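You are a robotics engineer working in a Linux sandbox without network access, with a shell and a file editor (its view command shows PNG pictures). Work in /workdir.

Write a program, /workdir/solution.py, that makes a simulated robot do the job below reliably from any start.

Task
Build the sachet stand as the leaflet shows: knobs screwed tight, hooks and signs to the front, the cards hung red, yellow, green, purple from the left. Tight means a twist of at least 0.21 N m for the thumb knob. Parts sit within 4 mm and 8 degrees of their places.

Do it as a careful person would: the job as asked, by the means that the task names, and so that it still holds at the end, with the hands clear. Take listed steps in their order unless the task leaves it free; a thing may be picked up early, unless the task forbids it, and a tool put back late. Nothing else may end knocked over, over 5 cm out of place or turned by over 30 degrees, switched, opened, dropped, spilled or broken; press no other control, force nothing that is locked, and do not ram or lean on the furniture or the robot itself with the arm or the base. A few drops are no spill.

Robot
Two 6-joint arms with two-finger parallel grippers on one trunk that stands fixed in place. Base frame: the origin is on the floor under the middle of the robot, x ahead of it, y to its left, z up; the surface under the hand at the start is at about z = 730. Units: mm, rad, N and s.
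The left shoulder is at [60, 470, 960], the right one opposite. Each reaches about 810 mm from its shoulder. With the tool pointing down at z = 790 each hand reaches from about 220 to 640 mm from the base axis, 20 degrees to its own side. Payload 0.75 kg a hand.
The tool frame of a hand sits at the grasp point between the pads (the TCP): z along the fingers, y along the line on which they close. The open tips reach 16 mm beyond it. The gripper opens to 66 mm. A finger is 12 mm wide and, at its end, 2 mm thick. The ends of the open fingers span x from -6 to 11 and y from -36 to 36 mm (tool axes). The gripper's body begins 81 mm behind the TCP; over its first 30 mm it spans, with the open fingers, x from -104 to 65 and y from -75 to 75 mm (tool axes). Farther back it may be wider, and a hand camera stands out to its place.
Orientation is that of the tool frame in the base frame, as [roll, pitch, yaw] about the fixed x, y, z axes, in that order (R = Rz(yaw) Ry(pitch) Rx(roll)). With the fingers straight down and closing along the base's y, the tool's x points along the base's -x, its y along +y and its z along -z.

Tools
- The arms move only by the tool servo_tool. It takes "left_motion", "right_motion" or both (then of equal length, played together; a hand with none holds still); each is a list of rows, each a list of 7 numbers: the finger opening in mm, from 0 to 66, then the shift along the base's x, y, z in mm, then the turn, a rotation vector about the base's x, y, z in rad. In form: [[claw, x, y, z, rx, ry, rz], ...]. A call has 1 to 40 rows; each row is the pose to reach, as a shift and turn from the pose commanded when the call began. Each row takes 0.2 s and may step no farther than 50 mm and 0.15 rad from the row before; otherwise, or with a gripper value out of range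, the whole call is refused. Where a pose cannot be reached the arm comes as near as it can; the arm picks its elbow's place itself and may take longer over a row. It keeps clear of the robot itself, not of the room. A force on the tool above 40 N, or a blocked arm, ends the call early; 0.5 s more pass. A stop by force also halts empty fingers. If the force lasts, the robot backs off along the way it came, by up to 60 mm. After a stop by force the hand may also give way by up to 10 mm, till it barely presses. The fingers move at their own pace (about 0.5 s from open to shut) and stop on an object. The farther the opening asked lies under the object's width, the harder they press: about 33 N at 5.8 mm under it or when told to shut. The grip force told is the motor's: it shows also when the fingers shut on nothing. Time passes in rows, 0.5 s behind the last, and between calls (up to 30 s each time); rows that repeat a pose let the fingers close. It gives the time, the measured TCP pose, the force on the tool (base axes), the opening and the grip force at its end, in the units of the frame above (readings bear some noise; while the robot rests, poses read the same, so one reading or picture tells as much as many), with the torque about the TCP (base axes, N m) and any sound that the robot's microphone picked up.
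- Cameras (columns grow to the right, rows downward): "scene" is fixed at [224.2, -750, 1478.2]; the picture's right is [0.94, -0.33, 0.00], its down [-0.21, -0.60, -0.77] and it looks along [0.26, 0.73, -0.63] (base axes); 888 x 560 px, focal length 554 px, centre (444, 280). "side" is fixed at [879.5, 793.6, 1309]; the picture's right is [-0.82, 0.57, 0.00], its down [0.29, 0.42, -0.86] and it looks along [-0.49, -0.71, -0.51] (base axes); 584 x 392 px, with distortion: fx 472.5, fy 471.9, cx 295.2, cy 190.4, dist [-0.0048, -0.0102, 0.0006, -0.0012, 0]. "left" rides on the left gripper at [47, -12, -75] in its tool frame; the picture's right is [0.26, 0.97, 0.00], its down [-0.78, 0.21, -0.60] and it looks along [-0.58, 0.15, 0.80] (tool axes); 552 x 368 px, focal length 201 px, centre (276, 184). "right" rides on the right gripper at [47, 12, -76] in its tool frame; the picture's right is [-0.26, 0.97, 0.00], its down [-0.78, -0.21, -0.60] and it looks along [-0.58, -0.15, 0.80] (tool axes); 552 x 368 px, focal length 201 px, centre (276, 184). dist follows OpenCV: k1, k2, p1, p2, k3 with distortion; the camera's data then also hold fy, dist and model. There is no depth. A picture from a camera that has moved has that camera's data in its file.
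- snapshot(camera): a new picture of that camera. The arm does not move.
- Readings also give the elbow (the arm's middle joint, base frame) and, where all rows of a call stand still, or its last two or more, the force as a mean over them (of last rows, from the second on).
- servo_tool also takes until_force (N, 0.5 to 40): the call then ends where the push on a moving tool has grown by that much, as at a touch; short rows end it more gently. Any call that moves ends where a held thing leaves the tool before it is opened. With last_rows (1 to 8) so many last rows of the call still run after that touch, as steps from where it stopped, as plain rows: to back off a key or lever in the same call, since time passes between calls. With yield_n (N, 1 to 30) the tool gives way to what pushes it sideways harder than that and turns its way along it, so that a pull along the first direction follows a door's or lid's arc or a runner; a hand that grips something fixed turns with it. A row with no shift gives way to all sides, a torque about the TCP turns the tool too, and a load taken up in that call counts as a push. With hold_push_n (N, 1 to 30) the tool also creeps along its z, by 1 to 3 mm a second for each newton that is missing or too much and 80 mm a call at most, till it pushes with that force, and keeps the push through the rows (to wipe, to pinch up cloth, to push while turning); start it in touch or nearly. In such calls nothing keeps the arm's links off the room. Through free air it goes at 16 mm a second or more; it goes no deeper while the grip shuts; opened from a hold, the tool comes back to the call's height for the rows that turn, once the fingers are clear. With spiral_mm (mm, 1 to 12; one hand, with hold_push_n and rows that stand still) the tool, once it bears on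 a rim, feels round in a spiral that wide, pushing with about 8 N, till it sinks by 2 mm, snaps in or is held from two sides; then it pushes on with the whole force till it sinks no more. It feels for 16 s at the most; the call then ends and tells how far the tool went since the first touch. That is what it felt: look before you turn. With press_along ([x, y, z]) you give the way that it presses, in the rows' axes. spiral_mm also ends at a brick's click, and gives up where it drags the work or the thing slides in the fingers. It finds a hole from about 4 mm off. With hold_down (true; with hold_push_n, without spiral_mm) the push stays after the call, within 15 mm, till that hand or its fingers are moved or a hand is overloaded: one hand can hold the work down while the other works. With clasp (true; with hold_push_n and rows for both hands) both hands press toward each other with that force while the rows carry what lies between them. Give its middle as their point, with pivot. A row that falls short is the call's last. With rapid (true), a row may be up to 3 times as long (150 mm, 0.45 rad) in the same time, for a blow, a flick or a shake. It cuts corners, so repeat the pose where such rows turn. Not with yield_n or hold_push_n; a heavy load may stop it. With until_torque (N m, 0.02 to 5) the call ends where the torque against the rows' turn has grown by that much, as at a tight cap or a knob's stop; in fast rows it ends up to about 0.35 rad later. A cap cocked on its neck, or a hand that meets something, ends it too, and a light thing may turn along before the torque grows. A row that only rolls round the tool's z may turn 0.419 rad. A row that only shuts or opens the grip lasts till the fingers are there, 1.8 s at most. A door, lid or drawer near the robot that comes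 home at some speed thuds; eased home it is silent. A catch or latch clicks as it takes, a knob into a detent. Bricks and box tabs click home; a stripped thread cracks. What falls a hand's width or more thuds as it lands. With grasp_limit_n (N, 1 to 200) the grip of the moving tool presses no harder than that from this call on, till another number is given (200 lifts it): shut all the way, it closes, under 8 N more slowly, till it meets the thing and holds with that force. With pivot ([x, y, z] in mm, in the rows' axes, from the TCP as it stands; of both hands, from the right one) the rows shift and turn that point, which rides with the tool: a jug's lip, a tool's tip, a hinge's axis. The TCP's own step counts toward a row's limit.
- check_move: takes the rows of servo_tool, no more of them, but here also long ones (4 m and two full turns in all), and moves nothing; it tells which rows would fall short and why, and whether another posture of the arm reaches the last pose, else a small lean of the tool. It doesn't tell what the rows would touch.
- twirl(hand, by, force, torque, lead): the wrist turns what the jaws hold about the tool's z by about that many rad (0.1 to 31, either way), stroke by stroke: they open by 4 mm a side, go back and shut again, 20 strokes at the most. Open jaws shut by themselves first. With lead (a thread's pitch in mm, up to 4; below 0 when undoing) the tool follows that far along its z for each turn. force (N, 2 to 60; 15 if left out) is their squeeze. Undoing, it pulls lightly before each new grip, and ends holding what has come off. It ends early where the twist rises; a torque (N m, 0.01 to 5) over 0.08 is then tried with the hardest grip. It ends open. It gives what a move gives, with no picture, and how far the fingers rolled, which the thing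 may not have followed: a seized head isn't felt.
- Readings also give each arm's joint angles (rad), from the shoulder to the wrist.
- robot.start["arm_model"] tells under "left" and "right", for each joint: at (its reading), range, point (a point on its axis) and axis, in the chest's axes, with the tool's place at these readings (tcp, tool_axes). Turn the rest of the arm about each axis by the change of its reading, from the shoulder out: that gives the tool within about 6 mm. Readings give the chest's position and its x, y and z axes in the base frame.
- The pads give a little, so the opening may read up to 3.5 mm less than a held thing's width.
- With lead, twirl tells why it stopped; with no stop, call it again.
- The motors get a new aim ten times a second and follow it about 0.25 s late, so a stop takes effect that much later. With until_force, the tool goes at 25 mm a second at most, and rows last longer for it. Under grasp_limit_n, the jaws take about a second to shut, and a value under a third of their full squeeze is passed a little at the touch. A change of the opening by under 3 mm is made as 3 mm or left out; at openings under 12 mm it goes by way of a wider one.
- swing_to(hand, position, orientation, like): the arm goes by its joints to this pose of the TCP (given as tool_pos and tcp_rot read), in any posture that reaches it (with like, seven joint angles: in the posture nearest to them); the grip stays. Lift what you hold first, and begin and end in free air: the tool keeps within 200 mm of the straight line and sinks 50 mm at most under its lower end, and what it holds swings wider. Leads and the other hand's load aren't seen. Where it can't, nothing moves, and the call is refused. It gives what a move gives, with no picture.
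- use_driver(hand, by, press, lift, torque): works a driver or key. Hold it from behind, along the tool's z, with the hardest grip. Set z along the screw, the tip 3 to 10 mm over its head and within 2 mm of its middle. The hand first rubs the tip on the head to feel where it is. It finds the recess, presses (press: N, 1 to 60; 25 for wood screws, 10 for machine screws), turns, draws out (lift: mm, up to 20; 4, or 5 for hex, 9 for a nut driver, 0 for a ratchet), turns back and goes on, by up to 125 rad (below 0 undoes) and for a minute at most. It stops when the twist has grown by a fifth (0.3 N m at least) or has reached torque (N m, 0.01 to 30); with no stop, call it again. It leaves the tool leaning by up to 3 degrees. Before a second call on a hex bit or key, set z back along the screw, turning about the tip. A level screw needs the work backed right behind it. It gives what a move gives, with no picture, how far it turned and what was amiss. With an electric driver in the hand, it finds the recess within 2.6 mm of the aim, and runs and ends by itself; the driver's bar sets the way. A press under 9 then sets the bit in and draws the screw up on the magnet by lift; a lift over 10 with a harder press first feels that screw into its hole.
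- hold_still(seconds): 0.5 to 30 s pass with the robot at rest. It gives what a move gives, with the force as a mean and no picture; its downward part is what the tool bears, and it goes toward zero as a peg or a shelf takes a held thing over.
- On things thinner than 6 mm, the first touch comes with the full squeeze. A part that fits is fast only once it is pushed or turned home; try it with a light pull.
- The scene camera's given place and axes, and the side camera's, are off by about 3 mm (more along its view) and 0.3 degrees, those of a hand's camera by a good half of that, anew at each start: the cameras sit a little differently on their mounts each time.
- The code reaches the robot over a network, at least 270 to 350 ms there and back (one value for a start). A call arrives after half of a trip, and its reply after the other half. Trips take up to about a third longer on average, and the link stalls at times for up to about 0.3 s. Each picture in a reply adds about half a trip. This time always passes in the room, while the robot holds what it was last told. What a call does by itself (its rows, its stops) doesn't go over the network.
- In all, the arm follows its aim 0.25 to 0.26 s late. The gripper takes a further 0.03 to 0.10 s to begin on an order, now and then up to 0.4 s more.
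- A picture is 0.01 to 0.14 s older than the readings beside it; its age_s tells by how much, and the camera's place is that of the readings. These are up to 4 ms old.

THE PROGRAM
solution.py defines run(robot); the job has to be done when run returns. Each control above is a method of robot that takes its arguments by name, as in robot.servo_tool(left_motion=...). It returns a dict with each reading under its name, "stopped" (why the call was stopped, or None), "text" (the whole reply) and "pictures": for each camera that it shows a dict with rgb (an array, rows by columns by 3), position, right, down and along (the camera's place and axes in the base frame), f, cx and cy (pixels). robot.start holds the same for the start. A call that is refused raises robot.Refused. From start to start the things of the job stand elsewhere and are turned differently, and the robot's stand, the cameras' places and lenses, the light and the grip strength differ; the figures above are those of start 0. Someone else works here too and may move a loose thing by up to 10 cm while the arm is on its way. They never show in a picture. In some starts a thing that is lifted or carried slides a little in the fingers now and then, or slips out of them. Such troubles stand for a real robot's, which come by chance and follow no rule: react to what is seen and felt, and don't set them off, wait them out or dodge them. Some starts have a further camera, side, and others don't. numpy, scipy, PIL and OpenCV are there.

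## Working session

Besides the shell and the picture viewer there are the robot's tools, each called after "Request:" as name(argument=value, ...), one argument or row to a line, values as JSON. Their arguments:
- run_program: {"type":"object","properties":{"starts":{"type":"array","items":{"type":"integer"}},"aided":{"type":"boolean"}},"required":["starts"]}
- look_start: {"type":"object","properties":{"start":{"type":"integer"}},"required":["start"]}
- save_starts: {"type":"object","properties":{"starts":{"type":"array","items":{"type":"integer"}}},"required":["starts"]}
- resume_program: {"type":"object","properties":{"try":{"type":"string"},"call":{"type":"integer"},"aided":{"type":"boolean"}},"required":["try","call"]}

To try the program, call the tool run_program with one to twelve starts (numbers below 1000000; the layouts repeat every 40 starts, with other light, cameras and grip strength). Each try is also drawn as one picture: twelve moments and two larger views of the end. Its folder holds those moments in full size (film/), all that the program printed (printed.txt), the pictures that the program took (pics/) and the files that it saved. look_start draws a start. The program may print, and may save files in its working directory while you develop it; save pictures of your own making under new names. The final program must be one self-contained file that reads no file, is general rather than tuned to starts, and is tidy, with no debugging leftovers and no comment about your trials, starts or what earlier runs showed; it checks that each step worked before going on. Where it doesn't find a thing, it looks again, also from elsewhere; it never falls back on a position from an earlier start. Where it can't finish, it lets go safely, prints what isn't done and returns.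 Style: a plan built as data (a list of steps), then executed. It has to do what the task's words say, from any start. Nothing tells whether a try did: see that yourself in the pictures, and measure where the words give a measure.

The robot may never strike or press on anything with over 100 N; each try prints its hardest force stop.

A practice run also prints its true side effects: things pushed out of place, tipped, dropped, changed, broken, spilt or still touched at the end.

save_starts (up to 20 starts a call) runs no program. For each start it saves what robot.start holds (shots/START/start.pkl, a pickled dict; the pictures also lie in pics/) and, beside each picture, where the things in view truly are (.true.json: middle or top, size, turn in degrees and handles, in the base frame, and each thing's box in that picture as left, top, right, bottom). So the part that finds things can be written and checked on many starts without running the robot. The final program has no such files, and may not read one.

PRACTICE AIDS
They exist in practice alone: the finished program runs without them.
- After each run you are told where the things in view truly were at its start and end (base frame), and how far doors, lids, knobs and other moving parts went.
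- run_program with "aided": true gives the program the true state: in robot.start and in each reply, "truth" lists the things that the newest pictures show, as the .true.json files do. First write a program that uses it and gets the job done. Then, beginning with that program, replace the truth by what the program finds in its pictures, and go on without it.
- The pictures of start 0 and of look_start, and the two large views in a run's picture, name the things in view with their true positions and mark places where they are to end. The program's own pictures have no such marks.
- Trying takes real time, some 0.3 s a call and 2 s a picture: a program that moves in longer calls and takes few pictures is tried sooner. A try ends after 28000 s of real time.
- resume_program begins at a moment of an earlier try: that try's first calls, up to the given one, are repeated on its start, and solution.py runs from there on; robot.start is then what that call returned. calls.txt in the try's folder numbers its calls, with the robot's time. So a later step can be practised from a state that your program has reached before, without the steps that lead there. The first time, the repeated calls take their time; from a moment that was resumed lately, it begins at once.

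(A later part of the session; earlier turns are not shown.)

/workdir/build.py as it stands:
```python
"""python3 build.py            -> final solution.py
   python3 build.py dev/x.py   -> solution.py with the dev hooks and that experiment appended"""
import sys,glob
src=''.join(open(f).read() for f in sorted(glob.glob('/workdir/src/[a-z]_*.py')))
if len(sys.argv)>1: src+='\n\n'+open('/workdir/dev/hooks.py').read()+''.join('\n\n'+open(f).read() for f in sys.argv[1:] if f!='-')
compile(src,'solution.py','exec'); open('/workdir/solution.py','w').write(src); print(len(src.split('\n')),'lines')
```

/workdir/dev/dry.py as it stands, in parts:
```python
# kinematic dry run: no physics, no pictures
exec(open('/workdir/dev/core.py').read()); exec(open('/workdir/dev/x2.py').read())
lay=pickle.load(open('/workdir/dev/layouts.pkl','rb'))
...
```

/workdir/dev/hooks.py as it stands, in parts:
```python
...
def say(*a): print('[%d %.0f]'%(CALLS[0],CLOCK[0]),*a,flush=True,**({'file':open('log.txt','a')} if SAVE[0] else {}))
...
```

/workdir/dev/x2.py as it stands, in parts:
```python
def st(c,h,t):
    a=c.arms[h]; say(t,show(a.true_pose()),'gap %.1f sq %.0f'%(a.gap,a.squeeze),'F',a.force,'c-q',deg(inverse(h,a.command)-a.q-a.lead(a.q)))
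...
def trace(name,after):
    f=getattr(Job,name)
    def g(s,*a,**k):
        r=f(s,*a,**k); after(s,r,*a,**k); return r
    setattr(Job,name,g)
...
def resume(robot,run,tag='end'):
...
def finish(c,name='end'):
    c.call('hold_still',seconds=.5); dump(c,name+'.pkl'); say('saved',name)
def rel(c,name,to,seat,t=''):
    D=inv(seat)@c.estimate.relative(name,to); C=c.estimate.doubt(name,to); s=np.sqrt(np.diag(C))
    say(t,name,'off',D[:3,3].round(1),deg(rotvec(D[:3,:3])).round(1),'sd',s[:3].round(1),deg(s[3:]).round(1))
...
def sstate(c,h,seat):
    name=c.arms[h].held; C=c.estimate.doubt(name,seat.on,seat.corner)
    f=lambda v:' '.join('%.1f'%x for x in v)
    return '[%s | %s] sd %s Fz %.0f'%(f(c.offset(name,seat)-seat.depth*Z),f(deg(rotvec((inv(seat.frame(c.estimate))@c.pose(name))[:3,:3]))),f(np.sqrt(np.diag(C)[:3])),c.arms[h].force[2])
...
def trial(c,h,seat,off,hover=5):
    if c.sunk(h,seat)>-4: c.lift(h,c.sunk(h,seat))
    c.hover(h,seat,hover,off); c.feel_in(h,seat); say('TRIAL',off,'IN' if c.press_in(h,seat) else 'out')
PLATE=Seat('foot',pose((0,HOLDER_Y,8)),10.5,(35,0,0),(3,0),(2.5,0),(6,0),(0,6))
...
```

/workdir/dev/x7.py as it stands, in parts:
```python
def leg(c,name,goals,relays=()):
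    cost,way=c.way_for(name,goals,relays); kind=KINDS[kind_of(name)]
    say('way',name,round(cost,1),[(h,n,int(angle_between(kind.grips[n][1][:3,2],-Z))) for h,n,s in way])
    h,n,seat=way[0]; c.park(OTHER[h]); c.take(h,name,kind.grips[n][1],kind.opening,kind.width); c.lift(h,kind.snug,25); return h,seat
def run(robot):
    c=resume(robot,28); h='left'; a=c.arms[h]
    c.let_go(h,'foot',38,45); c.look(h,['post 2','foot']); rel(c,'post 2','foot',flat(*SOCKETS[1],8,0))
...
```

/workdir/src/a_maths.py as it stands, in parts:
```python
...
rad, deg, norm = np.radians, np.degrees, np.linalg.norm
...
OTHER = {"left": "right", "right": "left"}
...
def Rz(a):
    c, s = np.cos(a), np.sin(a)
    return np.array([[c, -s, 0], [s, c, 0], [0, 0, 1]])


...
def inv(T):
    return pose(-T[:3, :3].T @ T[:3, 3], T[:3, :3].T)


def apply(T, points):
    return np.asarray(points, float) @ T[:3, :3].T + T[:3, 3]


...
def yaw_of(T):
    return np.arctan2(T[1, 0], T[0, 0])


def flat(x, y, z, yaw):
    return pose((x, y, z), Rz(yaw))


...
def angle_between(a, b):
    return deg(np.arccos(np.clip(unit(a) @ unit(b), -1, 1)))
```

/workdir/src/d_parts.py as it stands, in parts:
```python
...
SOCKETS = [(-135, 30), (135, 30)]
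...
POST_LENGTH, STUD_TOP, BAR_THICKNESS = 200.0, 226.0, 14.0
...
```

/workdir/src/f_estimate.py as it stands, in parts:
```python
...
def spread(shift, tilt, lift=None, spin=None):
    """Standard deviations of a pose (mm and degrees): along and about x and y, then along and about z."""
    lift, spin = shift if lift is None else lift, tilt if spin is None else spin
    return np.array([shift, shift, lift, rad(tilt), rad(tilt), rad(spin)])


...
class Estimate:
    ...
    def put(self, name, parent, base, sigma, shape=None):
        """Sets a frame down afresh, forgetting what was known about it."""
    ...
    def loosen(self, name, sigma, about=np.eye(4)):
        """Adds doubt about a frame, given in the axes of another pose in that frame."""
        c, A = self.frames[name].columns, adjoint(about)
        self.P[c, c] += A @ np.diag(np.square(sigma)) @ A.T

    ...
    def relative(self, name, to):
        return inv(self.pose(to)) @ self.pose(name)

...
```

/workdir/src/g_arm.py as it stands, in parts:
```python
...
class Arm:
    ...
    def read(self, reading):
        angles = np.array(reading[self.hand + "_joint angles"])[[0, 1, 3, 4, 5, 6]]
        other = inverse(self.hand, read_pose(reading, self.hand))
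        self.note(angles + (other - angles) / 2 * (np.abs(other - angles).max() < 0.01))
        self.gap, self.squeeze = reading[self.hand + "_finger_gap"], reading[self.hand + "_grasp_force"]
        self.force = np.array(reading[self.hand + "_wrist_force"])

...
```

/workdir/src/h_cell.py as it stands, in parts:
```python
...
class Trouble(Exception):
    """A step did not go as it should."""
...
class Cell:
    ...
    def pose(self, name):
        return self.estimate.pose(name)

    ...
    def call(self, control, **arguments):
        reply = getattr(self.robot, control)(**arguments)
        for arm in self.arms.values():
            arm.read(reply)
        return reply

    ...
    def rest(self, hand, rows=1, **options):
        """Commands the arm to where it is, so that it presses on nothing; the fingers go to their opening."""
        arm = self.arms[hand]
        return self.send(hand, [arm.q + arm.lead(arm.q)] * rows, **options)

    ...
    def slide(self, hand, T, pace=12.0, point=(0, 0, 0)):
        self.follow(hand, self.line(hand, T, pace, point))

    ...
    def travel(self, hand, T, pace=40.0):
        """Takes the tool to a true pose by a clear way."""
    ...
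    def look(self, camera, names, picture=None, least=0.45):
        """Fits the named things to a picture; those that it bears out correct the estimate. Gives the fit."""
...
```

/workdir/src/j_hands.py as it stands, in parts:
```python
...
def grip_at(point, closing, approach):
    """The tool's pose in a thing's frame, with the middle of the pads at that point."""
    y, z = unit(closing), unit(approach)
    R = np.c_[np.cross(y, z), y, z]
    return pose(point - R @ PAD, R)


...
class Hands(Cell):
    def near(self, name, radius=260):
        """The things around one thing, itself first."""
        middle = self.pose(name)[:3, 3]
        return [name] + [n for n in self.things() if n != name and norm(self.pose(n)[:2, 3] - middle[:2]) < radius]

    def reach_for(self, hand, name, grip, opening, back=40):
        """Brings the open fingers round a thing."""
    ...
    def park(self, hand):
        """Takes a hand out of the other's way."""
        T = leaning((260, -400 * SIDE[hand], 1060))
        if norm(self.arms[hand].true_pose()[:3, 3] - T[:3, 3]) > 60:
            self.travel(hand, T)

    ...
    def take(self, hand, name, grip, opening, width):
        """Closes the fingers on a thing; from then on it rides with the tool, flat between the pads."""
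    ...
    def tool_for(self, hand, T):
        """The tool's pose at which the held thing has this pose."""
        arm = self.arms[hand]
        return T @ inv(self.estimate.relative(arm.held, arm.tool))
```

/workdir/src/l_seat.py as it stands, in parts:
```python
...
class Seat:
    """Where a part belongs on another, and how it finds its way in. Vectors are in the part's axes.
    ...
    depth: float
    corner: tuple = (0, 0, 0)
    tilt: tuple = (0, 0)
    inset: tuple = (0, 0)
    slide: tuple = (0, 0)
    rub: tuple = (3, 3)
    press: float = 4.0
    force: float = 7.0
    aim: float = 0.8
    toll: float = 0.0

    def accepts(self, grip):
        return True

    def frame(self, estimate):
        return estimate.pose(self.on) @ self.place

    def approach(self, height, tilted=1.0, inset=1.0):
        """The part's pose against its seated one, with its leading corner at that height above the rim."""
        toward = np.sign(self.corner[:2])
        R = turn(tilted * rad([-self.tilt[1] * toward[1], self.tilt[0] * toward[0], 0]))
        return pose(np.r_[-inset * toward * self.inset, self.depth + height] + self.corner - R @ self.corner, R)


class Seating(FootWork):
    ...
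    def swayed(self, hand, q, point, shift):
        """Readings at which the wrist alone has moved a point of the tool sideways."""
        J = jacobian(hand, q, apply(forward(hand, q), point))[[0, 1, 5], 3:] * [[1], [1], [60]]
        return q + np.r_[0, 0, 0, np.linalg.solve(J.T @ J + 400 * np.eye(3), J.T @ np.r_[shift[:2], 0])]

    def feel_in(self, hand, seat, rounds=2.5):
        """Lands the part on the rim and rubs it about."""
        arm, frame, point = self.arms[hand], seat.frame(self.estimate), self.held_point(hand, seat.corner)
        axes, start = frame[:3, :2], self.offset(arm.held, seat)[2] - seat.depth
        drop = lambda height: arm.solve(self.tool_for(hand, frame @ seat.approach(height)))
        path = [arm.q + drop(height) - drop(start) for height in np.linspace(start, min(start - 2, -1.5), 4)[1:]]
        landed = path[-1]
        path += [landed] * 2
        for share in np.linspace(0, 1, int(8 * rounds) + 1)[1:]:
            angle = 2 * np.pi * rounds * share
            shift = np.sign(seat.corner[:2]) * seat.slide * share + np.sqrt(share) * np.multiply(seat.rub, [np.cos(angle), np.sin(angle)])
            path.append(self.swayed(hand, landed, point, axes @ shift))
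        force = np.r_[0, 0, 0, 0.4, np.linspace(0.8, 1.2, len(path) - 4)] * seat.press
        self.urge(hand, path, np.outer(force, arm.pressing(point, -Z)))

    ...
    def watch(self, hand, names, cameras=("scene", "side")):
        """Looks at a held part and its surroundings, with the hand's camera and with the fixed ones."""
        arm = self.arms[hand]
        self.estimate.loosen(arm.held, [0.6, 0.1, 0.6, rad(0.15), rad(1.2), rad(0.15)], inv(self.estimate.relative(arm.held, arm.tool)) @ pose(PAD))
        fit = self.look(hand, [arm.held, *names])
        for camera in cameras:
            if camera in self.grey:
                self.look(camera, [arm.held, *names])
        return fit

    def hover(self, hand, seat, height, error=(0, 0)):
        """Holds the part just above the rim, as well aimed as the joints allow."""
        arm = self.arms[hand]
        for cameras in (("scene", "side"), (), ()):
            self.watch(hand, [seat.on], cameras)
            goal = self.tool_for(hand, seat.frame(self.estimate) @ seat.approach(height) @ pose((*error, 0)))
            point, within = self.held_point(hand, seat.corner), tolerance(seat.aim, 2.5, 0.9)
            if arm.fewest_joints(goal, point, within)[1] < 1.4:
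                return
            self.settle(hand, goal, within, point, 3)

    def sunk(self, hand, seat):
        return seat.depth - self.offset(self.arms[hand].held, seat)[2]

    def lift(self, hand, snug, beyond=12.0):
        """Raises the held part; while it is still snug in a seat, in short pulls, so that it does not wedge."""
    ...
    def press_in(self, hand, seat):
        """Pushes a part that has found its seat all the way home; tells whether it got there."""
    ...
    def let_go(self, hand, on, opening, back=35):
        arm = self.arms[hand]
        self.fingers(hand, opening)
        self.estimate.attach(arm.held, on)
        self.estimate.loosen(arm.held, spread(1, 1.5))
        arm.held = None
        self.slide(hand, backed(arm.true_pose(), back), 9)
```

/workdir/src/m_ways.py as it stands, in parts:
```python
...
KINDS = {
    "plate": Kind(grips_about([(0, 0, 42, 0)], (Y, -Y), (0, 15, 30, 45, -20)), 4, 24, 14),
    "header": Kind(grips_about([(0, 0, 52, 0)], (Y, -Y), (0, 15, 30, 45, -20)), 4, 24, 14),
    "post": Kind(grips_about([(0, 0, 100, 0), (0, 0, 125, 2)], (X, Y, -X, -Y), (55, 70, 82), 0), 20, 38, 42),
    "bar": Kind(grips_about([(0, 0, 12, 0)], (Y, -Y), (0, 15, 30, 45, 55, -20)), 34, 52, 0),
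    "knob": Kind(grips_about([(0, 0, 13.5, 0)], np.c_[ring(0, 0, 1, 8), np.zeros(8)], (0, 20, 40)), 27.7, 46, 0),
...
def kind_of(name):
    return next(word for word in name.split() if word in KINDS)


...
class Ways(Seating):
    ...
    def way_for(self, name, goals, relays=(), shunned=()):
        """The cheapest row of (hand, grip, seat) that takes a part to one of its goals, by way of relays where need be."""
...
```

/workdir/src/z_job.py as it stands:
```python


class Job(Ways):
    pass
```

View /workdir/v/a.png

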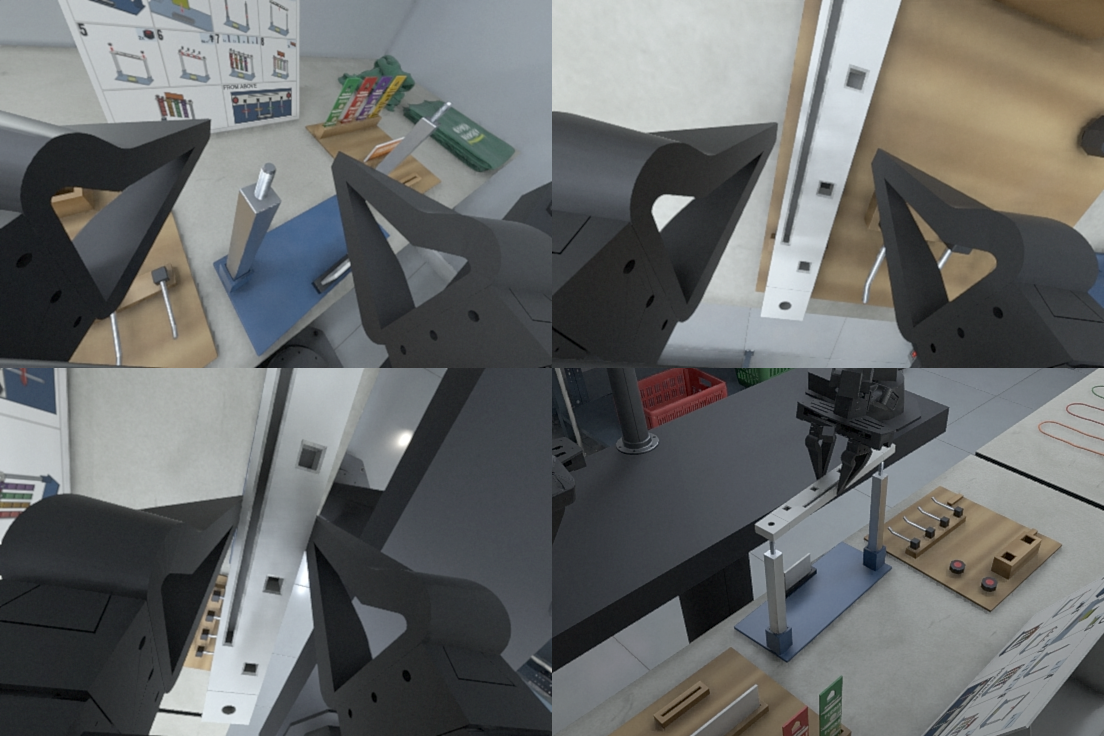

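```bash
cd /workdir && python3 - <<'EOF'
import cv2,numpy as np
d='/workdir/runs/029_start17/pics/'
a=cv2.imread(d+'516_left.png'); b=cv2.imread(d+'521_left.png'); s=cv2.imread(d+'529_scene.png')
z=lambda im,x,y,r: cv2.resize(im[y-r:y+r,x-r:x+r],(360,360),interpolation=cv2.INTER_CUBIC)
cv2.imwrite('/workdir/v/a.png',np.hstack([z(a,264,186,30),z(b,236,298,26),z(s,392,228,34)]))
EOF
```

```text
(no output)
```

View /workdir/v/a.png

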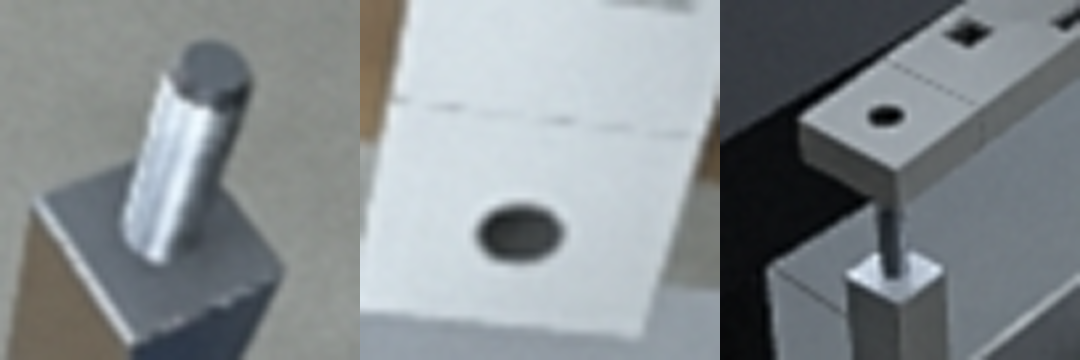

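```bash
cd /workdir && cat > src/n_bar.py <<'EOF'


# ---------------------------------------------------------------- the cross bar

STUD_LENGTH = STUD_TOP - POST_LENGTH


class Studs(Seat):
    """The bar's seat on the two studs as they stand; the hole that is its leading corner lies right over its stud."""

    def frame(self, estimate):
        foot = estimate.pose("foot")
        tops = sorted((apply(estimate.relative(f"post {i}", "foot"), (0, 0, STUD_TOP)) for i in (1, 2)), key=lambda p: p[0])
        R = Rz(np.arctan2(*(tops[1] - tops[0])[1::-1]))
        return foot @ pose(np.r_[tops[int(self.corner[0] > 0)][:2], self.place[2, 3]] - R @ self.corner, R)


def stud_seat(x, tilt=2.5):
    return Studs("foot", pose((0, SOCKETS[0][1], 8 + POST_LENGTH)), STUD_LENGTH, (x, 0, 0), (tilt, 0), rub=(6, 6), press=3)
EOF
python3 - <<'EOF'
s=open('/workdir/src/l_seat.py').read()
s=s.replace('''        for cameras in (("scene", "side"), (), ()):
            self.watch(hand, [seat.on], cameras)''','''        for cameras in (("scene", "side"), (), ()):
            self.watch(hand, self.near(seat.on, 160), cameras)''')
s=s.replace("fit = self.look(hand, [arm.held, *names])","names = [arm.held, *(n for n in names if n != arm.held)]\n        fit = self.look(hand, names)").replace("self.look(camera, [arm.held, *names])","self.look(camera, names)")
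open('/workdir/src/l_seat.py','w').write(s)
EOF
cat > dev/x8.py <<'EOF'
def ends(c,h,t):
    c.watch(h,['foot','post 1','post 2'],()); say(t,'R',sstate(c,h,stud_seat(135)),'L',sstate(c,h,stud_seat(-135)))
def run(robot):
    c=resume(robot,29); h='left'; a=c.arms[h]; E=c.estimate
    for i,k in ((1,0),(2,1)):
        yaw=np.round(yaw_of(E.relative(f'post {i}','foot'))/(np.pi/2))*np.pi/2
        E.put(f'post {i}','foot',flat(*SOCKETS[k],8,yaw),spread(.3,.15,.2,1.5))
    c.watch(h,['foot','post 1','post 2']); c.watch(h,['foot','post 1','post 2'])
    R=stud_seat(135); L=stud_seat(-135)
    for off in [(0,0),(0,2),(2,0),(-2,-2)]:
        c.hover(h,R,5,off); c.feel_in(h,R); ends(c,h,'felt')
        c.look('scene',['bar','foot','post 1','post 2'])
        s=max(c.sunk(h,R),c.sunk(h,L),0)
        c.lift(h,s,14); ends(c,h,'lifted')
    finish(c)
EOF
python3 build.py dev/x2.py dev/x8.py
```

```text
1886 lines
```

Request:
resume_program(
  try="029_start17",
  call=467,
  aided=true,
)

```text
start 17: the program ran to its end; ended at 1049 s after 75 calls; force stops 0; side effects: sachet bar is still touched; picture: runs/030_start17/film.png
truly, at the start (base frame, mm): sachet stand foot middle [488.0, -6.0, 755.0], turned 120.0 degrees; sachet price plate middle [350.0, -316.0, 764.0], turned -90.0 degrees; cross bar middle [428.0, 418.0, 753.0], turned -1.0 degrees; square post middle [538.0, 364.0, 851.0], turned -91.0 degrees; square post middle [537.0, 294.0, 851.0], turned -91.0 degrees; display hook middle [352.0, 361.0, 754.0], turned -91.0 degrees; display hook middle [351.0, 313.0, 754.0], turned -91.0 degrees; display hook middle [351.0, 265.0, 754.0], turned -91.0 degrees; display hook middle [351.0, 217.0, 754.0], turned -91.0 degrees; spice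 header middle [440.0, -315.0, 769.0], turned -90.0 degrees; chilli sachet card middle [565.0, -282.0, 813.0], turned -90.0 degrees; turmeric sachet card middle [566.0, -410.0, 813.0], turned -90.0 degrees; mint sachet card middle [565.0, -218.0, 813.0], turned -90.0 degrees; masala sachet card middle [566.0, -346.0, 813.0], turned -90.0 degrees; thumb knob middle [541.0, 229.0, 746.0], turned -91.0 degrees; thumb knob middle [471.0, 230.0, 746.0], turned -91.0 degrees
truly, at the end (base frame, mm): sachet stand foot middle [325.0, 1.0, 755.0], turned -86.0 degrees; sachet price plate middle [279.0, -3.0, 764.0], turned -85.0 degrees; cross bar middle [349.0, 9.0, 989.0], turned -85.0 degrees; square post middle [344.0, 137.0, 851.0], turned -86.0 degrees; square post middle [364.0, -129.0, 851.0], turned -86.0 degrees; display hook middle [351.0, 361.0, 754.0], turned -90.0 degrees; display hook middle [351.0, 313.0, 754.0], turned -90.0 degrees; display hook middle [350.0, 265.0, 754.0], turned -90.0 degrees; display hook middle [350.0, 217.0, 754.0], turned -90.0 degrees; spice header middle [439.0, -316.0, 769.0], turned -89.0 degrees; chilli sachet card middle [563.0, -283.0, 813.0], turned -89.0 degrees; turmeric sachet card middle [565.0, -411.0, 813.0], turned -89.0 degrees; mint sachet card middle [563.0, -219.0, 813.0], turned -89.0 degrees; masala sachet card middle [564.0, -347.0, 813.0], turned -89.0 degrees; thumb knob middle [541.0, 229.0, 746.0], turned -90.0 degrees; thumb knob middle [471.0, 230.0, 746.0], turned -90.0 degrees
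```

```bash
cd /workdir; ./L 150 | grep -v "look [ls][ei][fd]" | tail -60
```

```text
/workdir/runs/030_start17
[469 0]   look scene z3.0 bar:96/148 foot:83/216 p1:95/92 p2:94/99 (0.1s)
[472 0]   look scene z1.4 bar:96/146 foot:83/217 p1:96/91 p2:93/98 (0.1s)
[475 0]   look scene z1.4 bar:96/144 foot:81/219 p1:95/91 p2:94/97 plate:88/18 (0.1s)
[487 958] hover [-0.1 0.8 4.0 | -0.3 1.2 -0.8] sd 1.1 0.8 1.6 Fz -1
[488 964] feel_in [-5.5 1.1 -12.4 | -0.6 2.9 -0.0] sd 1.5 1.1 1.9 Fz 1
[489 964] felt R [-5.5 1.1 -12.0 | -0.6 2.8 -0.0] sd 1.5 1.1 1.9 Fz 1 L [-6.0 1.2 1.2 | -0.6 2.8 -0.0] sd 1.2 1.1 1.2 Fz 1
[490 964]   look scene z1.8 bar:93/143 foot:83/219 p1:98/78 p2:53/86 (0.1s)
[493 969] lifted R [-5.2 -2.1 9.5 | -0.9 3.9 -0.2] sd 0.8 1.2 1.6 Fz -8 L [-5.5 -0.8 27.9 | -0.9 3.9 -0.2] sd 0.7 1.1 1.0 Fz -8
[495 969]   look scene z1.4 bar:96/147 foot:82/219 p1:93/94 p2:93/97 plate:94/18 (0.1s)
[500 978] hover [0.5 2.6 3.7 | 0.0 2.4 -0.1] sd 0.8 0.5 1.1 Fz 2
[501 985] feel_in [-5.4 2.4 -8.5 | 0.1 3.9 0.1] sd 1.2 0.8 1.5 Fz 2
[502 985] felt R [-4.7 1.8 0.7 | 0.1 -0.1 -0.1] sd 1.2 0.8 1.5 Fz 2 L [-5.7 2.4 0.4 | 0.1 -0.1 -0.1] sd 1.0 0.8 1.0 Fz 2
[503 985]   look scene z0.9 bar:95/149 foot:83/220 p1:92/79 p2:84/93 (0.1s)
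[505 988] lifted R [-3.9 2.9 19.0 | 0.2 -0.7 -0.3] sd 1.0 0.9 1.5 Fz 2 L [-4.9 4.1 15.7 | 0.2 -0.7 -0.3] sd 0.8 0.9 0.8 Fz 2
[507 988]   look scene z1.2 bar:95/150 foot:83/220 p1:95/89 p2:96/100 plate:94/18 (0.1s)
[515 1002] hover [1.6 0.3 4.0 | -0.3 2.1 0.2] sd 1.0 0.9 1.8 Fz -9
[516 1008] feel_in [-4.8 0.3 -16.7 | -0.8 4.3 1.0] sd 1.4 1.2 2.1 Fz -6
[517 1008] felt R [-4.8 -1.0 -18.0 | -1.1 4.4 0.9] sd 0.8 1.1 1.4 Fz -6 L [-5.0 -5.1 2.6 | -1.1 4.4 0.9] sd 0.8 1.0 1.1 Fz -6
[518 1008]   look scene z1.2 bar:90/141 foot:82/221 p1:96/85 p2:78/88 (0.1s)
[521 1014] lifted R [-3.2 -0.9 9.8 | -0.9 4.0 1.0] sd 1.4 1.2 1.9 Fz -10 L [-3.6 -5.3 28.6 | -0.9 4.0 1.0] sd 1.1 1.1 1.0 Fz -10
[523 1014]   look scene z1.3 bar:93/149 foot:83/221 p1:96/95 p2:94/96 plate:98/18 (0.1s)
[535 1035] hover [0.2 -1.7 5.0 | 0.3 1.5 -0.3] sd 1.4 1.1 2.1 Fz 3
[536 1041] feel_in [-5.2 -2.6 -8.2 | -0.1 3.2 0.5] sd 1.6 1.3 2.2 Fz -8
[537 1041] felt R [-5.2 -2.6 -8.3 | -0.1 3.2 0.5] sd 1.6 1.3 2.2 Fz -8 L [-5.9 -4.9 6.7 | -0.1 3.2 0.5] sd 1.3 1.2 1.4 Fz -8
[538 1041]   look scene z1.0 bar:92/153 foot:82/225 p1:96/89 p2:79/88 (0.1s)
[541 1047] lifted R [-7.1 -6.3 7.7 | -0.5 4.5 0.2] sd 1.4 1.3 1.8 Fz -9 L [-7.4 -7.0 28.9 | -0.5 4.5 0.2] sd 1.1 1.2 1.0 Fz -9
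[542 1049] saved end
```

```bash
cd /workdir && cat >> src/n_bar.py <<'EOF'


class BarWork(Ways):
    def lay_bar(self, hand, seat):
        """Threads the bar on one stud, then on the other, and lowers it. It pivots in the fingers, which the camera sees."""
        self.travel(hand, self.tool_for(hand, seat.frame(self.estimate) @ seat.approach(18)))
        ends = [x for x, _ in SOCKETS[::-1]]
        for attempt in range(12):
            threaded = [x for x in ends if self.sunk(hand, stud_seat(x)) > 4.5]
            if len(threaded) == 2:
                self.press_in(hand, stud_seat(ends[0], 0))
                self.watch(hand, ["foot"], ())
                if min(self.sunk(hand, stud_seat(x)) for x in ends) > STUD_LENGTH - 5:
                    return self.rest(hand)
                continue
            seat = stud_seat(-threaded[0], -3.5) if threaded else stud_seat(ends[0])
            free = [f"post {i}" for i in (1, 2) if all(self.estimate.relative(f"post {i}", "foot")[0, 3] * x < 0 for x in threaded)]
            if attempt:
                self.slide(hand, self.tool_for(hand, seat.frame(self.estimate) @ seat.approach(8)), 4)
            self.hover(hand, seat, 4, ["foot", "plate", *free])
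            self.feel_in(hand, seat)
            self.watch(hand, ["foot"], ("scene",))
        raise Trouble("the bar does not go onto the studs")
EOF
sed -i 's/class Job(Ways)/class Job(BarWork)/' src/z_job.py
python3 - <<'EOF'
s=open('/workdir/src/l_seat.py').read()
s=s.replace("def hover(self, hand, seat, height, error=(0, 0)):","def hover(self, hand, seat, height, marks=None, error=(0, 0)):")
s=s.replace("self.watch(hand, self.near(seat.on, 160), cameras)","self.watch(hand, marks or self.near(seat.on, 160), cameras)")
s=s.replace('''        force = np.r_[0, 0, 0, 0.4''','''        path += [self.swayed(hand, landed, point, axes @ (np.sign(seat.corner[:2]) * seat.slide))] * 2
        force = np.r_[0, 0, 0, 0.4''')
open('/workdir/src/l_seat.py','w').write(s)
s=open('/workdir/dev/x2.py').read()
s=s.replace("c.hover(h,seat,hover,off)","c.hover(h,seat,hover,None,off)")
s+='''
def leg(c,name,goals,relays=()):
    cost,way=c.way_for(name,goals,relays); kind=KINDS[kind_of(name)]
    say('way',name,round(cost,1),[(h,n,int(angle_between(kind.grips[n][1][:3,2],-Z))) for h,n,s in way])
    h,n,seat=way[0]; c.park(OTHER[h]); c.take(h,name,kind.grips[n][1],kind.opening,kind.width); c.lift(h,kind.snug,25); return h,seat
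'''
open('/workdir/dev/x2.py','w').write(s)
EOF
cat > dev/x8.py <<'EOF'
trace('watch',lambda c,r,h,names,*a,**k: len(names)==1 and c.arms[h].held=='bar' and say('ends R',sstate(c,h,stud_seat(135)),'L',sstate(c,h,stud_seat(-135))))
def run(robot):
    c=resume(robot,29); h='left'; a=c.arms[h]; E=c.estimate
    for i,k in ((1,0),(2,1)):
        yaw=np.round(yaw_of(E.relative(f'post {i}','foot'))/(np.pi/2))*np.pi/2
        E.put(f'post {i}','foot',flat(*SOCKETS[k],8,yaw),spread(.3,.15,.2,1.5))
    c.watch(h,['foot','post 1','post 2'])
    for k in range(3):
        if k: c.lift(h,26,20)
        c.lay_bar(h,stud_seat(135)); say('LAID')
    c.let_go(h,'foot',52,45); E.put('bar','foot',pose((0,30,208)),spread(1.5,.3,.2,.4)); c.look(h,['bar','foot','post 1','post 2']); rel(c,'bar','foot',pose((0,30,208)))
    finish(c,'bar')
    seats=[Seat('bar',flat(-135,0,14,k*np.pi/4),12,rub=(2.5,2.5),press=3) for k in range(8)]
    h,seat=leg(c,'knob 2',seats)
    c.travel(h,c.tool_for(h,seat.frame(E)@seat.approach(20))); c.hover(h,seat,4); finish(c,'knob')
    c.feel_in(h,seat); c.watch(h,['bar','foot'])
    finish(c)
EOF
python3 build.py dev/x2.py dev/x8.py
```

```text
1917 lines
```

Request:
resume_program(
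  try="029_start17",
  call=467,
  aided=true,
)

```text
start 17: the program ran to its end; ended at 1202 s after 148 calls; force stops 0; side effects: sachet knob is still touched; picture: runs/031_start17/film.png
truly, at the start (base frame, mm): sachet stand foot middle [488.0, -6.0, 755.0], turned 120.0 degrees; sachet price plate middle [350.0, -316.0, 764.0], turned -90.0 degrees; cross bar middle [428.0, 418.0, 753.0], turned -1.0 degrees; square post middle [538.0, 364.0, 851.0], turned -91.0 degrees; square post middle [537.0, 294.0, 851.0], turned -91.0 degrees; display hook middle [352.0, 361.0, 754.0], turned -91.0 degrees; display hook middle [351.0, 313.0, 754.0], turned -91.0 degrees; display hook middle [351.0, 265.0, 754.0], turned -91.0 degrees; display hook middle [351.0, 217.0, 754.0], turned -91.0 degrees; spice header middle [440.0, -315.0, 769.0], turned -90.0 degrees; chilli sachet card middle [565.0, -282.0, 813.0], turned -90.0 degrees; turmeric sachet card middle [566.0, -410.0, 813.0], turned -90.0 degrees; mint sachet card middle [565.0, -218.0, 813.0], turned -90.0 degrees; masala sachet card middle [566.0, -346.0, 813.0], turned -90.0 degrees; thumb knob middle [541.0, 229.0, 746.0], turned -91.0 degrees; thumb knob middle [471.0, 230.0, 746.0], turned -91.0 degrees
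truly, at the end (base frame, mm): sachet stand foot middle [325.0, 1.0, 755.0], turned -86.0 degrees; sachet price plate middle [279.0, -3.0, 764.0], turned -85.0 degrees; cross bar middle [355.0, 4.0, 945.0], turned -86.0 degrees; square post middle [344.0, 137.0, 851.0], turned -85.0 degrees; square post middle [365.0, -130.0, 851.0], turned -85.0 degrees; display hook middle [351.0, 361.0, 754.0], turned -90.0 degrees; display hook middle [351.0, 313.0, 754.0], turned -90.0 degrees; display hook middle [350.0, 265.0, 754.0], turned -90.0 degrees; display hook middle [350.0, 217.0, 754.0], turned -90.0 degrees; spice header middle [439.0, -316.0, 769.0], turned -89.0 degrees; chilli sachet card middle [563.0, -283.0, 813.0], turned -89.0 degrees; turmeric sachet card middle [565.0, -411.0, 813.0], turned -89.0 degrees; mint sachet card middle [563.0, -219.0, 813.0], turned -89.0 degrees; masala sachet card middle [564.0, -347.0, 813.0], turned -89.0 degrees; thumb knob middle [541.0, 229.0, 746.0], turned -90.0 degrees; thumb knob middle [345.0, 137.0, 967.0], turned 54.0 degrees
```

```bash
cd /workdir; ./L 250 | grep -v "look [ls][eic][fde]" | tail -70; ./L 12
```

```text
/workdir/runs/031_start17
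[478 945] hover [-0.1 -0.2 5.7 | -0.4 2.5 -0.2] sd 1.2 1.1 1.7 Fz 3
[479 953] feel_in [-5.4 -3.9 -13.7 | -0.9 4.1 -0.4] sd 1.5 1.3 1.9 Fz -2
[481 953] ends R [-3.6 -3.0 1.3 | -1.0 -2.0 -0.5] sd 0.6 0.5 0.6 Fz -2 L [-4.3 -0.7 -8.2 | -1.0 -2.0 -0.5] sd 0.5 0.6 0.5 Fz -2
[489 964] hover [0.3 0.7 4.1 | -0.1 -3.6 -0.3] sd 0.7 0.4 1.0 Fz -2
[490 971] feel_in [-2.1 -1.9 -9.2 | -0.2 -2.8 -0.4] sd 1.1 0.9 1.5 Fz 6
[492 971] ends R [-2.4 -1.7 -10.8 | -0.4 -2.2 -0.3] sd 0.7 0.6 0.8 Fz 6 L [-3.1 -0.1 -21.3 | -0.4 -2.2 -0.3] sd 0.7 0.7 0.6 Fz 6
[493 976] push_home [0.3 -1.7 -27.1 | -0.3 0.6 -0.0] sd 1.5 1.2 1.8 Fz 17
[494 976] ends R [0.3 -1.0 -23.5 | -0.2 -0.3 -0.1] sd 0.7 0.6 1.1 Fz 17 L [-0.7 -0.6 -25.1 | -0.2 -0.3 -0.1] sd 0.7 0.5 0.8 Fz 17
[495 978] LAID
[510 1000] hover [0.2 0.5 3.0 | -0.3 2.2 0.2] sd 0.9 1.1 2.1 Fz -9
[511 1007] feel_in [-2.5 -1.7 -4.3 | -0.3 2.9 -0.1] sd 1.2 1.3 2.3 Fz -1
[513 1007] ends R [-3.3 -1.8 -5.6 | -0.4 3.2 -0.0] sd 0.8 0.7 0.9 Fz -1 L [-3.7 -1.6 9.5 | -0.4 3.2 -0.0] sd 0.6 0.7 0.5 Fz -1
[517 1011] hover [-0.2 0.3 6.5 | -0.2 3.4 0.2] sd 0.4 0.3 0.4 Fz -1
[518 1020] feel_in [0.7 -0.5 -5.7 | -0.2 3.3 -0.1] sd 0.8 0.8 0.8 Fz 2
[520 1020] ends R [1.0 -0.3 -20.3 | -0.2 3.2 -0.0] sd 0.5 0.5 0.6 Fz 2 L [0.6 -0.1 -5.3 | -0.2 3.2 -0.0] sd 0.5 0.4 0.5 Fz 2
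[521 1025] push_home [1.7 -0.6 -23.6 | 0.0 -0.5 0.0] sd 1.6 1.3 2.1 Fz 20
[522 1025] ends R [0.8 -0.4 -25.2 | -0.1 -0.1 0.0] sd 0.8 0.5 1.5 Fz 20 L [-0.1 -0.5 -25.8 | -0.1 -0.1 0.0] sd 0.8 0.5 1.1 Fz 20
[523 1027] LAID
[541 1054] hover [1.8 0.2 5.9 | 0.1 2.4 0.5] sd 1.0 0.8 1.7 Fz 1
[542 1060] feel_in [-2.1 -0.3 -10.6 | 0.1 3.7 0.4] sd 1.3 1.1 2.0 Fz 5
[544 1060] ends R [-2.8 0.6 -10.7 | 0.1 3.9 0.6] sd 0.6 0.6 0.7 Fz 5 L [-3.1 -2.3 7.6 | 0.1 3.9 0.6] sd 0.5 0.5 0.5 Fz 5
[550 1068] hover [-0.6 -0.0 4.5 | 0.0 3.7 -0.1] sd 0.5 0.3 0.7 Fz -0
[551 1075] feel_in [-0.4 -1.6 -4.0 | -0.0 3.6 0.1] sd 0.8 0.8 0.9 Fz -2
[553 1075] ends R [-0.1 -0.9 -20.7 | -0.0 3.5 0.1] sd 0.5 0.5 0.6 Fz -2 L [-0.5 -1.4 -4.4 | -0.0 3.5 0.1] sd 0.5 0.5 0.5 Fz -2
[561 1087] hover [0.9 -0.1 4.3 | -0.2 3.7 -0.3] sd 0.5 0.4 0.9 Fz 1
[562 1094] feel_in [0.7 -0.0 -1.3 | -0.0 3.5 -0.4] sd 0.7 0.8 1.1 Fz -7
[564 1094] ends R [1.7 -1.3 -16.9 | -0.0 3.1 -0.4] sd 0.4 0.3 0.4 Fz -7 L [1.2 0.4 -2.2 | -0.0 3.1 -0.4] sd 0.5 0.3 0.5 Fz -7
[568 1098] hover [-0.2 0.4 6.7 | 0.1 3.7 -0.0] sd 0.4 0.3 0.3 Fz 2
[569 1107] feel_in [1.0 0.6 -1.4 | 0.1 3.5 -0.5] sd 0.8 0.8 0.7 Fz -3
[571 1107] ends R [1.2 -1.6 -17.3 | 0.1 3.5 -0.5] sd 0.4 0.4 0.5 Fz -3 L [0.9 0.8 -1.0 | 0.1 3.5 -0.5] sd 0.4 0.3 0.5 Fz -3
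[575 1110] hover [-0.1 -0.8 5.6 | -0.0 3.6 -0.1] sd 0.4 0.3 0.3 Fz -9
[576 1119] feel_in [-0.1 -1.1 -5.5 | -0.3 3.6 -0.2] sd 0.7 0.8 0.7 Fz -1
[578 1119] ends R [0.5 -1.9 -19.0 | -0.2 2.3 -0.2] sd 0.5 0.5 0.6 Fz -1 L [-0.1 -0.9 -8.1 | -0.2 2.3 -0.2] sd 0.4 0.5 0.5 Fz -1
[579 1124] push_home [2.0 -1.1 -22.9 | 0.0 -0.6 -0.2] sd 1.5 1.3 1.9 Fz 20
[580 1128] push_home [1.6 -1.4 -23.9 | -0.0 -0.4 -0.2] sd 1.5 1.3 2.0 Fz 18
[581 1128] ends R [1.2 -1.6 -25.1 | -0.1 -0.0 -0.3] sd 0.7 0.5 1.4 Fz 18 L [0.3 -0.3 -25.3 | -0.1 -0.0 -0.3] sd 0.7 0.5 1.1 Fz 18
[582 1129] LAID
[585 1133]  bar off [-0.9 -1.5  0. ] [-0.   0.1 -0.3] sd [0.4 0.4 0.2] [0.2 0.3 0.2]
[586 1136] saved bar
[586 1136] way knob 2 0.6 [('left', 9, 0)]
[593 1156] took knob 2 (473.5 227.9 756.5 | 179.9 -0.0 130.3) gap 28.8 sq 33 F [-0.5  0.7  0.2] c-q [-0.01 -0.02  0.15  0.03 -0.17  0.12]
[609 1190] hover [-0.4 -0.2 5.1 | -0.4 0.9 0.1] sd 0.6 0.7 0.7 Fz 3
[610 1191] saved knob
[611 1198] feel_in [-0.2 0.7 -5.8 | 0.2 0.8 0.0] sd 0.9 1.0 1.0 Fz 5
[615 1201] saved end
/workdir/runs/031_start17
[596 1170]   look left z1.8 k2:70/92 bar:93/109 foot:89/78 (0.2s)
[597 1170]   look scene z2.4 bar:97/249 foot:87/227 p1:95/72 p2:98/79 plate:93/18 (0.1s)
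[598 1170]   look side z0.6 bar:75/67 foot:85/113 p1:68/50 p2:94/38 plate:100/14 (0.1s)
[602 1178]   look left z0.8 k2:64/89 bar:94/107 foot:93/74 (0.1s)
[606 1184]   look left z0.6 k2:69/89 bar:96/108 foot:92/75 (0.1s)
[609 1190] hover [-0.4 -0.2 5.1 | -0.4 0.9 0.1] sd 0.6 0.7 0.7 Fz 3
[610 1191] saved knob
[611 1198] feel_in [-0.2 0.7 -5.8 | 0.2 0.8 0.0] sd 0.9 1.0 1.0 Fz 5
[612 1198]   look left z3.1 k2:66/90 bar:98/109 foot:90/70 (0.1s)
[613 1198]   look scene z1.9 bar:96/236 foot:87/227 (0.1s)
[614 1198]   look side z0.3 bar:77/48 foot:84/114 (0.0s)
[615 1201] saved end
```

```bash
cd /workdir && python3 - <<'EOF'
s=open('/workdir/src/l_seat.py').read()
s=s.replace("    aim: float = 0.8\n","    aim: float = 0.8\n    dip: float = 1.5\n").replace("min(start - 2, -1.5)","min(start - 2, -seat.dip)")
open('/workdir/src/l_seat.py','w').write(s)
s=open('/workdir/src/n_bar.py').read()
s=s.replace("rub=(6, 6), press=3)","rub=(6, 6), dip=4)")
open('/workdir/src/n_bar.py','w').write(s)
EOF
cat > dev/x9.py <<'EOF'
def run(robot):
    c=resume(robot,31); h='left'; a=c.arms[h]; E=c.estimate; name='knob 2'; S=flat(-135,0,14,0)
    c.rest(h); G=inv(E.relative(name,a.tool))
    c.let_go(h,'bar',46,40); c.look(h,[name,'bar','foot']); rel(c,name,'bar',S); say(TRUTH['thumb knob'])
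    c.reach_for(h,name,grip_at(np.array([0,0,12.]),G[:3,1]*[1,1,0],-Z),40); st(c,h,'round')
    for k in range(4):
        r=c.call('twirl',hand=h,by=20,force=15,torque=0.3,lead=1.25); say(r['text'][-900:] if k==0 else ''); st(c,h,'twirled'); say(deg(a.q), r['left_torque'], [t['centre'] for t in TRUTH['thumb knob']])
        E.loosen(name,spread(.1,.1,3,20)); c.look(h,[name,'bar','foot']); rel(c,name,'bar',S)
        if 'tight' in r['text'] or 'twist' in r['text']: break
    finish(c)
EOF
python3 build.py dev/x2.py dev/x9.py
```

```text
1911 lines
```

Request:
resume_program(
  try="031_start17",
  call=615,
  aided=true,
)

```text
start 17: the program ran to its end; ended at 1422 s after 18 calls; force stops 0; side effects: none; picture: runs/032_start17/film.png
truly, at the start (base frame, mm): sachet stand foot middle [488.0, -6.0, 755.0], turned 120.0 degrees; sachet price plate middle [350.0, -316.0, 764.0], turned -90.0 degrees; cross bar middle [428.0, 418.0, 753.0], turned -1.0 degrees; square post middle [538.0, 364.0, 851.0], turned -91.0 degrees; square post middle [537.0, 294.0, 851.0], turned -91.0 degrees; display hook middle [352.0, 361.0, 754.0], turned -91.0 degrees; display hook middle [351.0, 313.0, 754.0], turned -91.0 degrees; display hook middle [351.0, 265.0, 754.0], turned -91.0 degrees; display hook middle [351.0, 217.0, 754.0], turned -91.0 degrees; spice header middle [440.0, -315.0, 769.0], turned -90.0 degrees; chilli sachet card middle [565.0, -282.0, 813.0], turned -90.0 degrees; turmeric sachet card middle [566.0, -410.0, 813.0], turned -90.0 degrees; mint sachet card middle [565.0, -218.0, 813.0], turned -90.0 degrees; masala sachet card middle [566.0, -346.0, 813.0], turned -90.0 degrees; thumb knob middle [541.0, 229.0, 746.0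], turned -91.0 degrees; thumb knob middle [471.0, 230.0, 746.0], turned -91.0 degrees
truly, at the end (base frame, mm): sachet stand foot middle [325.0, 1.0, 755.0], turned -86.0 degrees; sachet price plate middle [279.0, -3.0, 764.0], turned -85.0 degrees; cross bar middle [354.0, 2.0, 945.0], turned -86.0 degrees; square post middle [344.0, 137.0, 851.0], turned -87.0 degrees; square post middle [365.0, -130.0, 851.0], turned -86.0 degrees; display hook middle [351.0, 361.0, 754.0], turned -90.0 degrees; display hook middle [351.0, 313.0, 754.0], turned -90.0 degrees; display hook middle [350.0, 265.0, 754.0], turned -90.0 degrees; display hook middle [350.0, 217.0, 754.0], turned -90.0 degrees; spice header middle [439.0, -316.0, 769.0], turned -89.0 degrees; chilli sachet card middle [563.0, -283.0, 813.0], turned -89.0 degrees; turmeric sachet card middle [565.0, -411.0, 813.0], turned -89.0 degrees; mint sachet card middle [563.0, -219.0, 813.0], turned -89.0 degrees; masala sachet card middle [564.0, -347.0, 813.0], turned -89.0 degrees; thumb knob middle [541.0, 229.0, 746.0], turned -90.0 degrees; thumb knob middle [344.0, 136.0, 965.0], turned 9.0 degrees
```

```bash
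cd /workdir; cat runs/032*/log.txt | cut -c1-500
```

```text
[619 1207]   look left z2.4 k2:69/91 bar:96/102 foot:94/71 (0.2s)
[619 1207]  knob 2 off [ 1.2 -1.3  7.4] [ -1.7  -0.8 132.1] sd [0.3 0.3 0.7] [0.9 0.9 0.9]
[619 1207] [{'name': 'thumb knob', 'centre': [541.0, 229.0, 746.0], 'size': [30.0, 30.0, 16.0], 'yaw': -90.0, 'tilt': 0, 'foot_top_z': [738.0, 754.0]}, {'name': 'thumb knob', 'centre': [344.0, 136.0, 967.0], 'size': [30.0, 30.0, 16.0], 'yaw': 54.0, 'tilt': 0, 'foot_top_z': [959.0, 975.0]}]
[621 1209]   look left z3.5 k2:74/80 foot:74/82 h1:99/30 h2:96/29 h3:100/23 h4:100/16 k1:100/35 bar:96/104 (0.2s)
[623 1212]   look left z1.9 k2:75/96 foot:63/84 h1:98/36 h2:98/30 h3:100/30 h4:98/9 k1:92/37 bar:99/113 (0.2s)
[624 1216] round (343.0 139.2 977.9 | 179.8 -1.8 -90.2) gap 39.6 sq 0 F [-2.3  1.7 -3.6] c-q [ 0.07 -0.01  0.09 -0.08 -0.09  0.23]
[625 1247]   <twirl> the arm has no room for the strokes
[625 1247] clock: 1247.2
left_tool_pos: [341.7, 139.8, 978.9]
left_tcp_rot: [3.105, -0.005, -0.76]
left_wrist_force: [0.2, 1.3, -0.3]
left_torque: [0.08, 0.33, 0.01]
left_finger_gap: 28.8
left_grasp_force: 12.6
left_joint angles: [0.848, 0.269, 0.0, 1.485, 0.037, 1.377, -3.06]
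left_elbow: [150.9, 367.0, 1233.1]
right_tool_pos: [258.5, -391.8, 1060.1]
right_tcp_rot: [3.07, 0.014, -3.112]
right_wrist_force: [-0.1, 0.8, -0.3]
right_torque: [0.01, -0.01, -0.01]
right_finger_gap: 19.7
right_grasp_force: 0.0
right_joint angles: [0.314, -0.506, 0.0, 2.051, 0.065, 1.566, 0.284]
right_elbow: [-28.9, -499.0, 1251.2]
chest position: [-0.0, 0.1, 959.9]
chest axes: [[1.0, 0.0, 0.0], [0.0, 1.0, 0.0], [0.0, 0.0, 1.0]]
stops so far: 1, the hardest at 40 N
fingers rolled: 5.114
strokes: 5
stopped: the arm has no room for the strokes
[625 1247] twirled (341.1 137.9 979.0 | 179.4 -1.0 -45.5) gap 28.8 sq 13 F [ 0.2  1.3 -0.3] c-q [ -0.71  -0.01   0.29   0.87  -0.49 314.47]
[625 1247] [  48.58   15.44   85.07    2.11   78.95 -175.34] [0.08, 0.33, 0.01] [[541.0, 229.0, 746.0], [343.0, 136.0, 966.0]]
[626 1247]   look left z2.4 k2:95/89 bar:79/315 foot:93/93 (0.2s)
[626 1247]  knob 2 off [ 1.2 -1.   5.9] [ -1.9  -0.8 144.3] sd [0.2 0.2 0.4] [0.5 0.5 0.8]
[627 1313]   <twirl> fingers rolled: 3.438 / strokes: 5
[627 1313] 
[627 1313] twirled (341.7 136.1 968.8 | 179.4 -0.5 -25.2) gap 66.0 sq 0 F [ 3.9 -4.7  5. ] c-q [ -1.11  -0.8   -0.4    1.39   0.82 293.81]
[627 1313] [  48.98   16.24   85.76    1.59   77.64 -154.69] [0.24, 0.29, 0.05] [[541.0, 229.0, 746.0], [344.0, 137.0, 966.0]]
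[628 1313]   look left z4.3 k2:92/125 bar:75/448 foot:92/198 (0.2s)
[628 1313]  knob 2 off [ 1.5 -0.8  6.3] [ -2.   -0.1 175.2] sd [0.2 0.2 0.3] [0.5 0.4 0.8]
[629 1343]   <twirl> the arm has no room for the strokes
[629 1343] 
[629 1343] twirled (341.7 135.8 971.5 | 179.9 -0.8 -25.1) gap 29.0 sq 13 F [ 5.5 -7.2  6. ] c-q [ -1.21  -0.83  -0.03   1.86   0.45 293.8 ]
[629 1343] [  49.09   16.26   85.39    1.13   78.01 -154.68] [0.35, 0.28, 0.05] [[541.0, 229.0, 746.0], [344.0, 135.0, 966.0]]
[630 1343]   look left z4.2 k2:95/87 bar:82/432 foot:88/205 (0.2s)
[630 1343]  knob 2 off [ 1.6 -1.   5.7] [ -1.5  -0.2 174.8] sd [0.2 0.2 0.3] [0.4 0.4 0.8]
[631 1420]   <twirl> fingers rolled: 4.189 / strokes: 6
[631 1420] 
[631 1420] twirled (342.1 137.5 971.4 | -179.3 0.4 -26.7) gap 65.8 sq 0 F [-3.3  4.3 -0.2] c-q [ -1.24  -1.63   1.23   2.19  -1.25 295.16]
[631 1420] [  49.11   17.08   84.13    0.8    79.72 -156.04] [-0.09, -0.02, 0.05] [[541.0, 229.0, 746.0], [344.0, 136.0, 965.0]]
[632 1420]   look left z5.1 k2:95/122 bar:89/444 foot:93/184 (0.2s)
[632 1420]  knob 2 off [ 1.2 -0.9  5.3] [ -1.5  -0.2 162.8] sd [0.2 0.1 0.3] [0.4 0.4 0.7]
[633 1422] saved end
```

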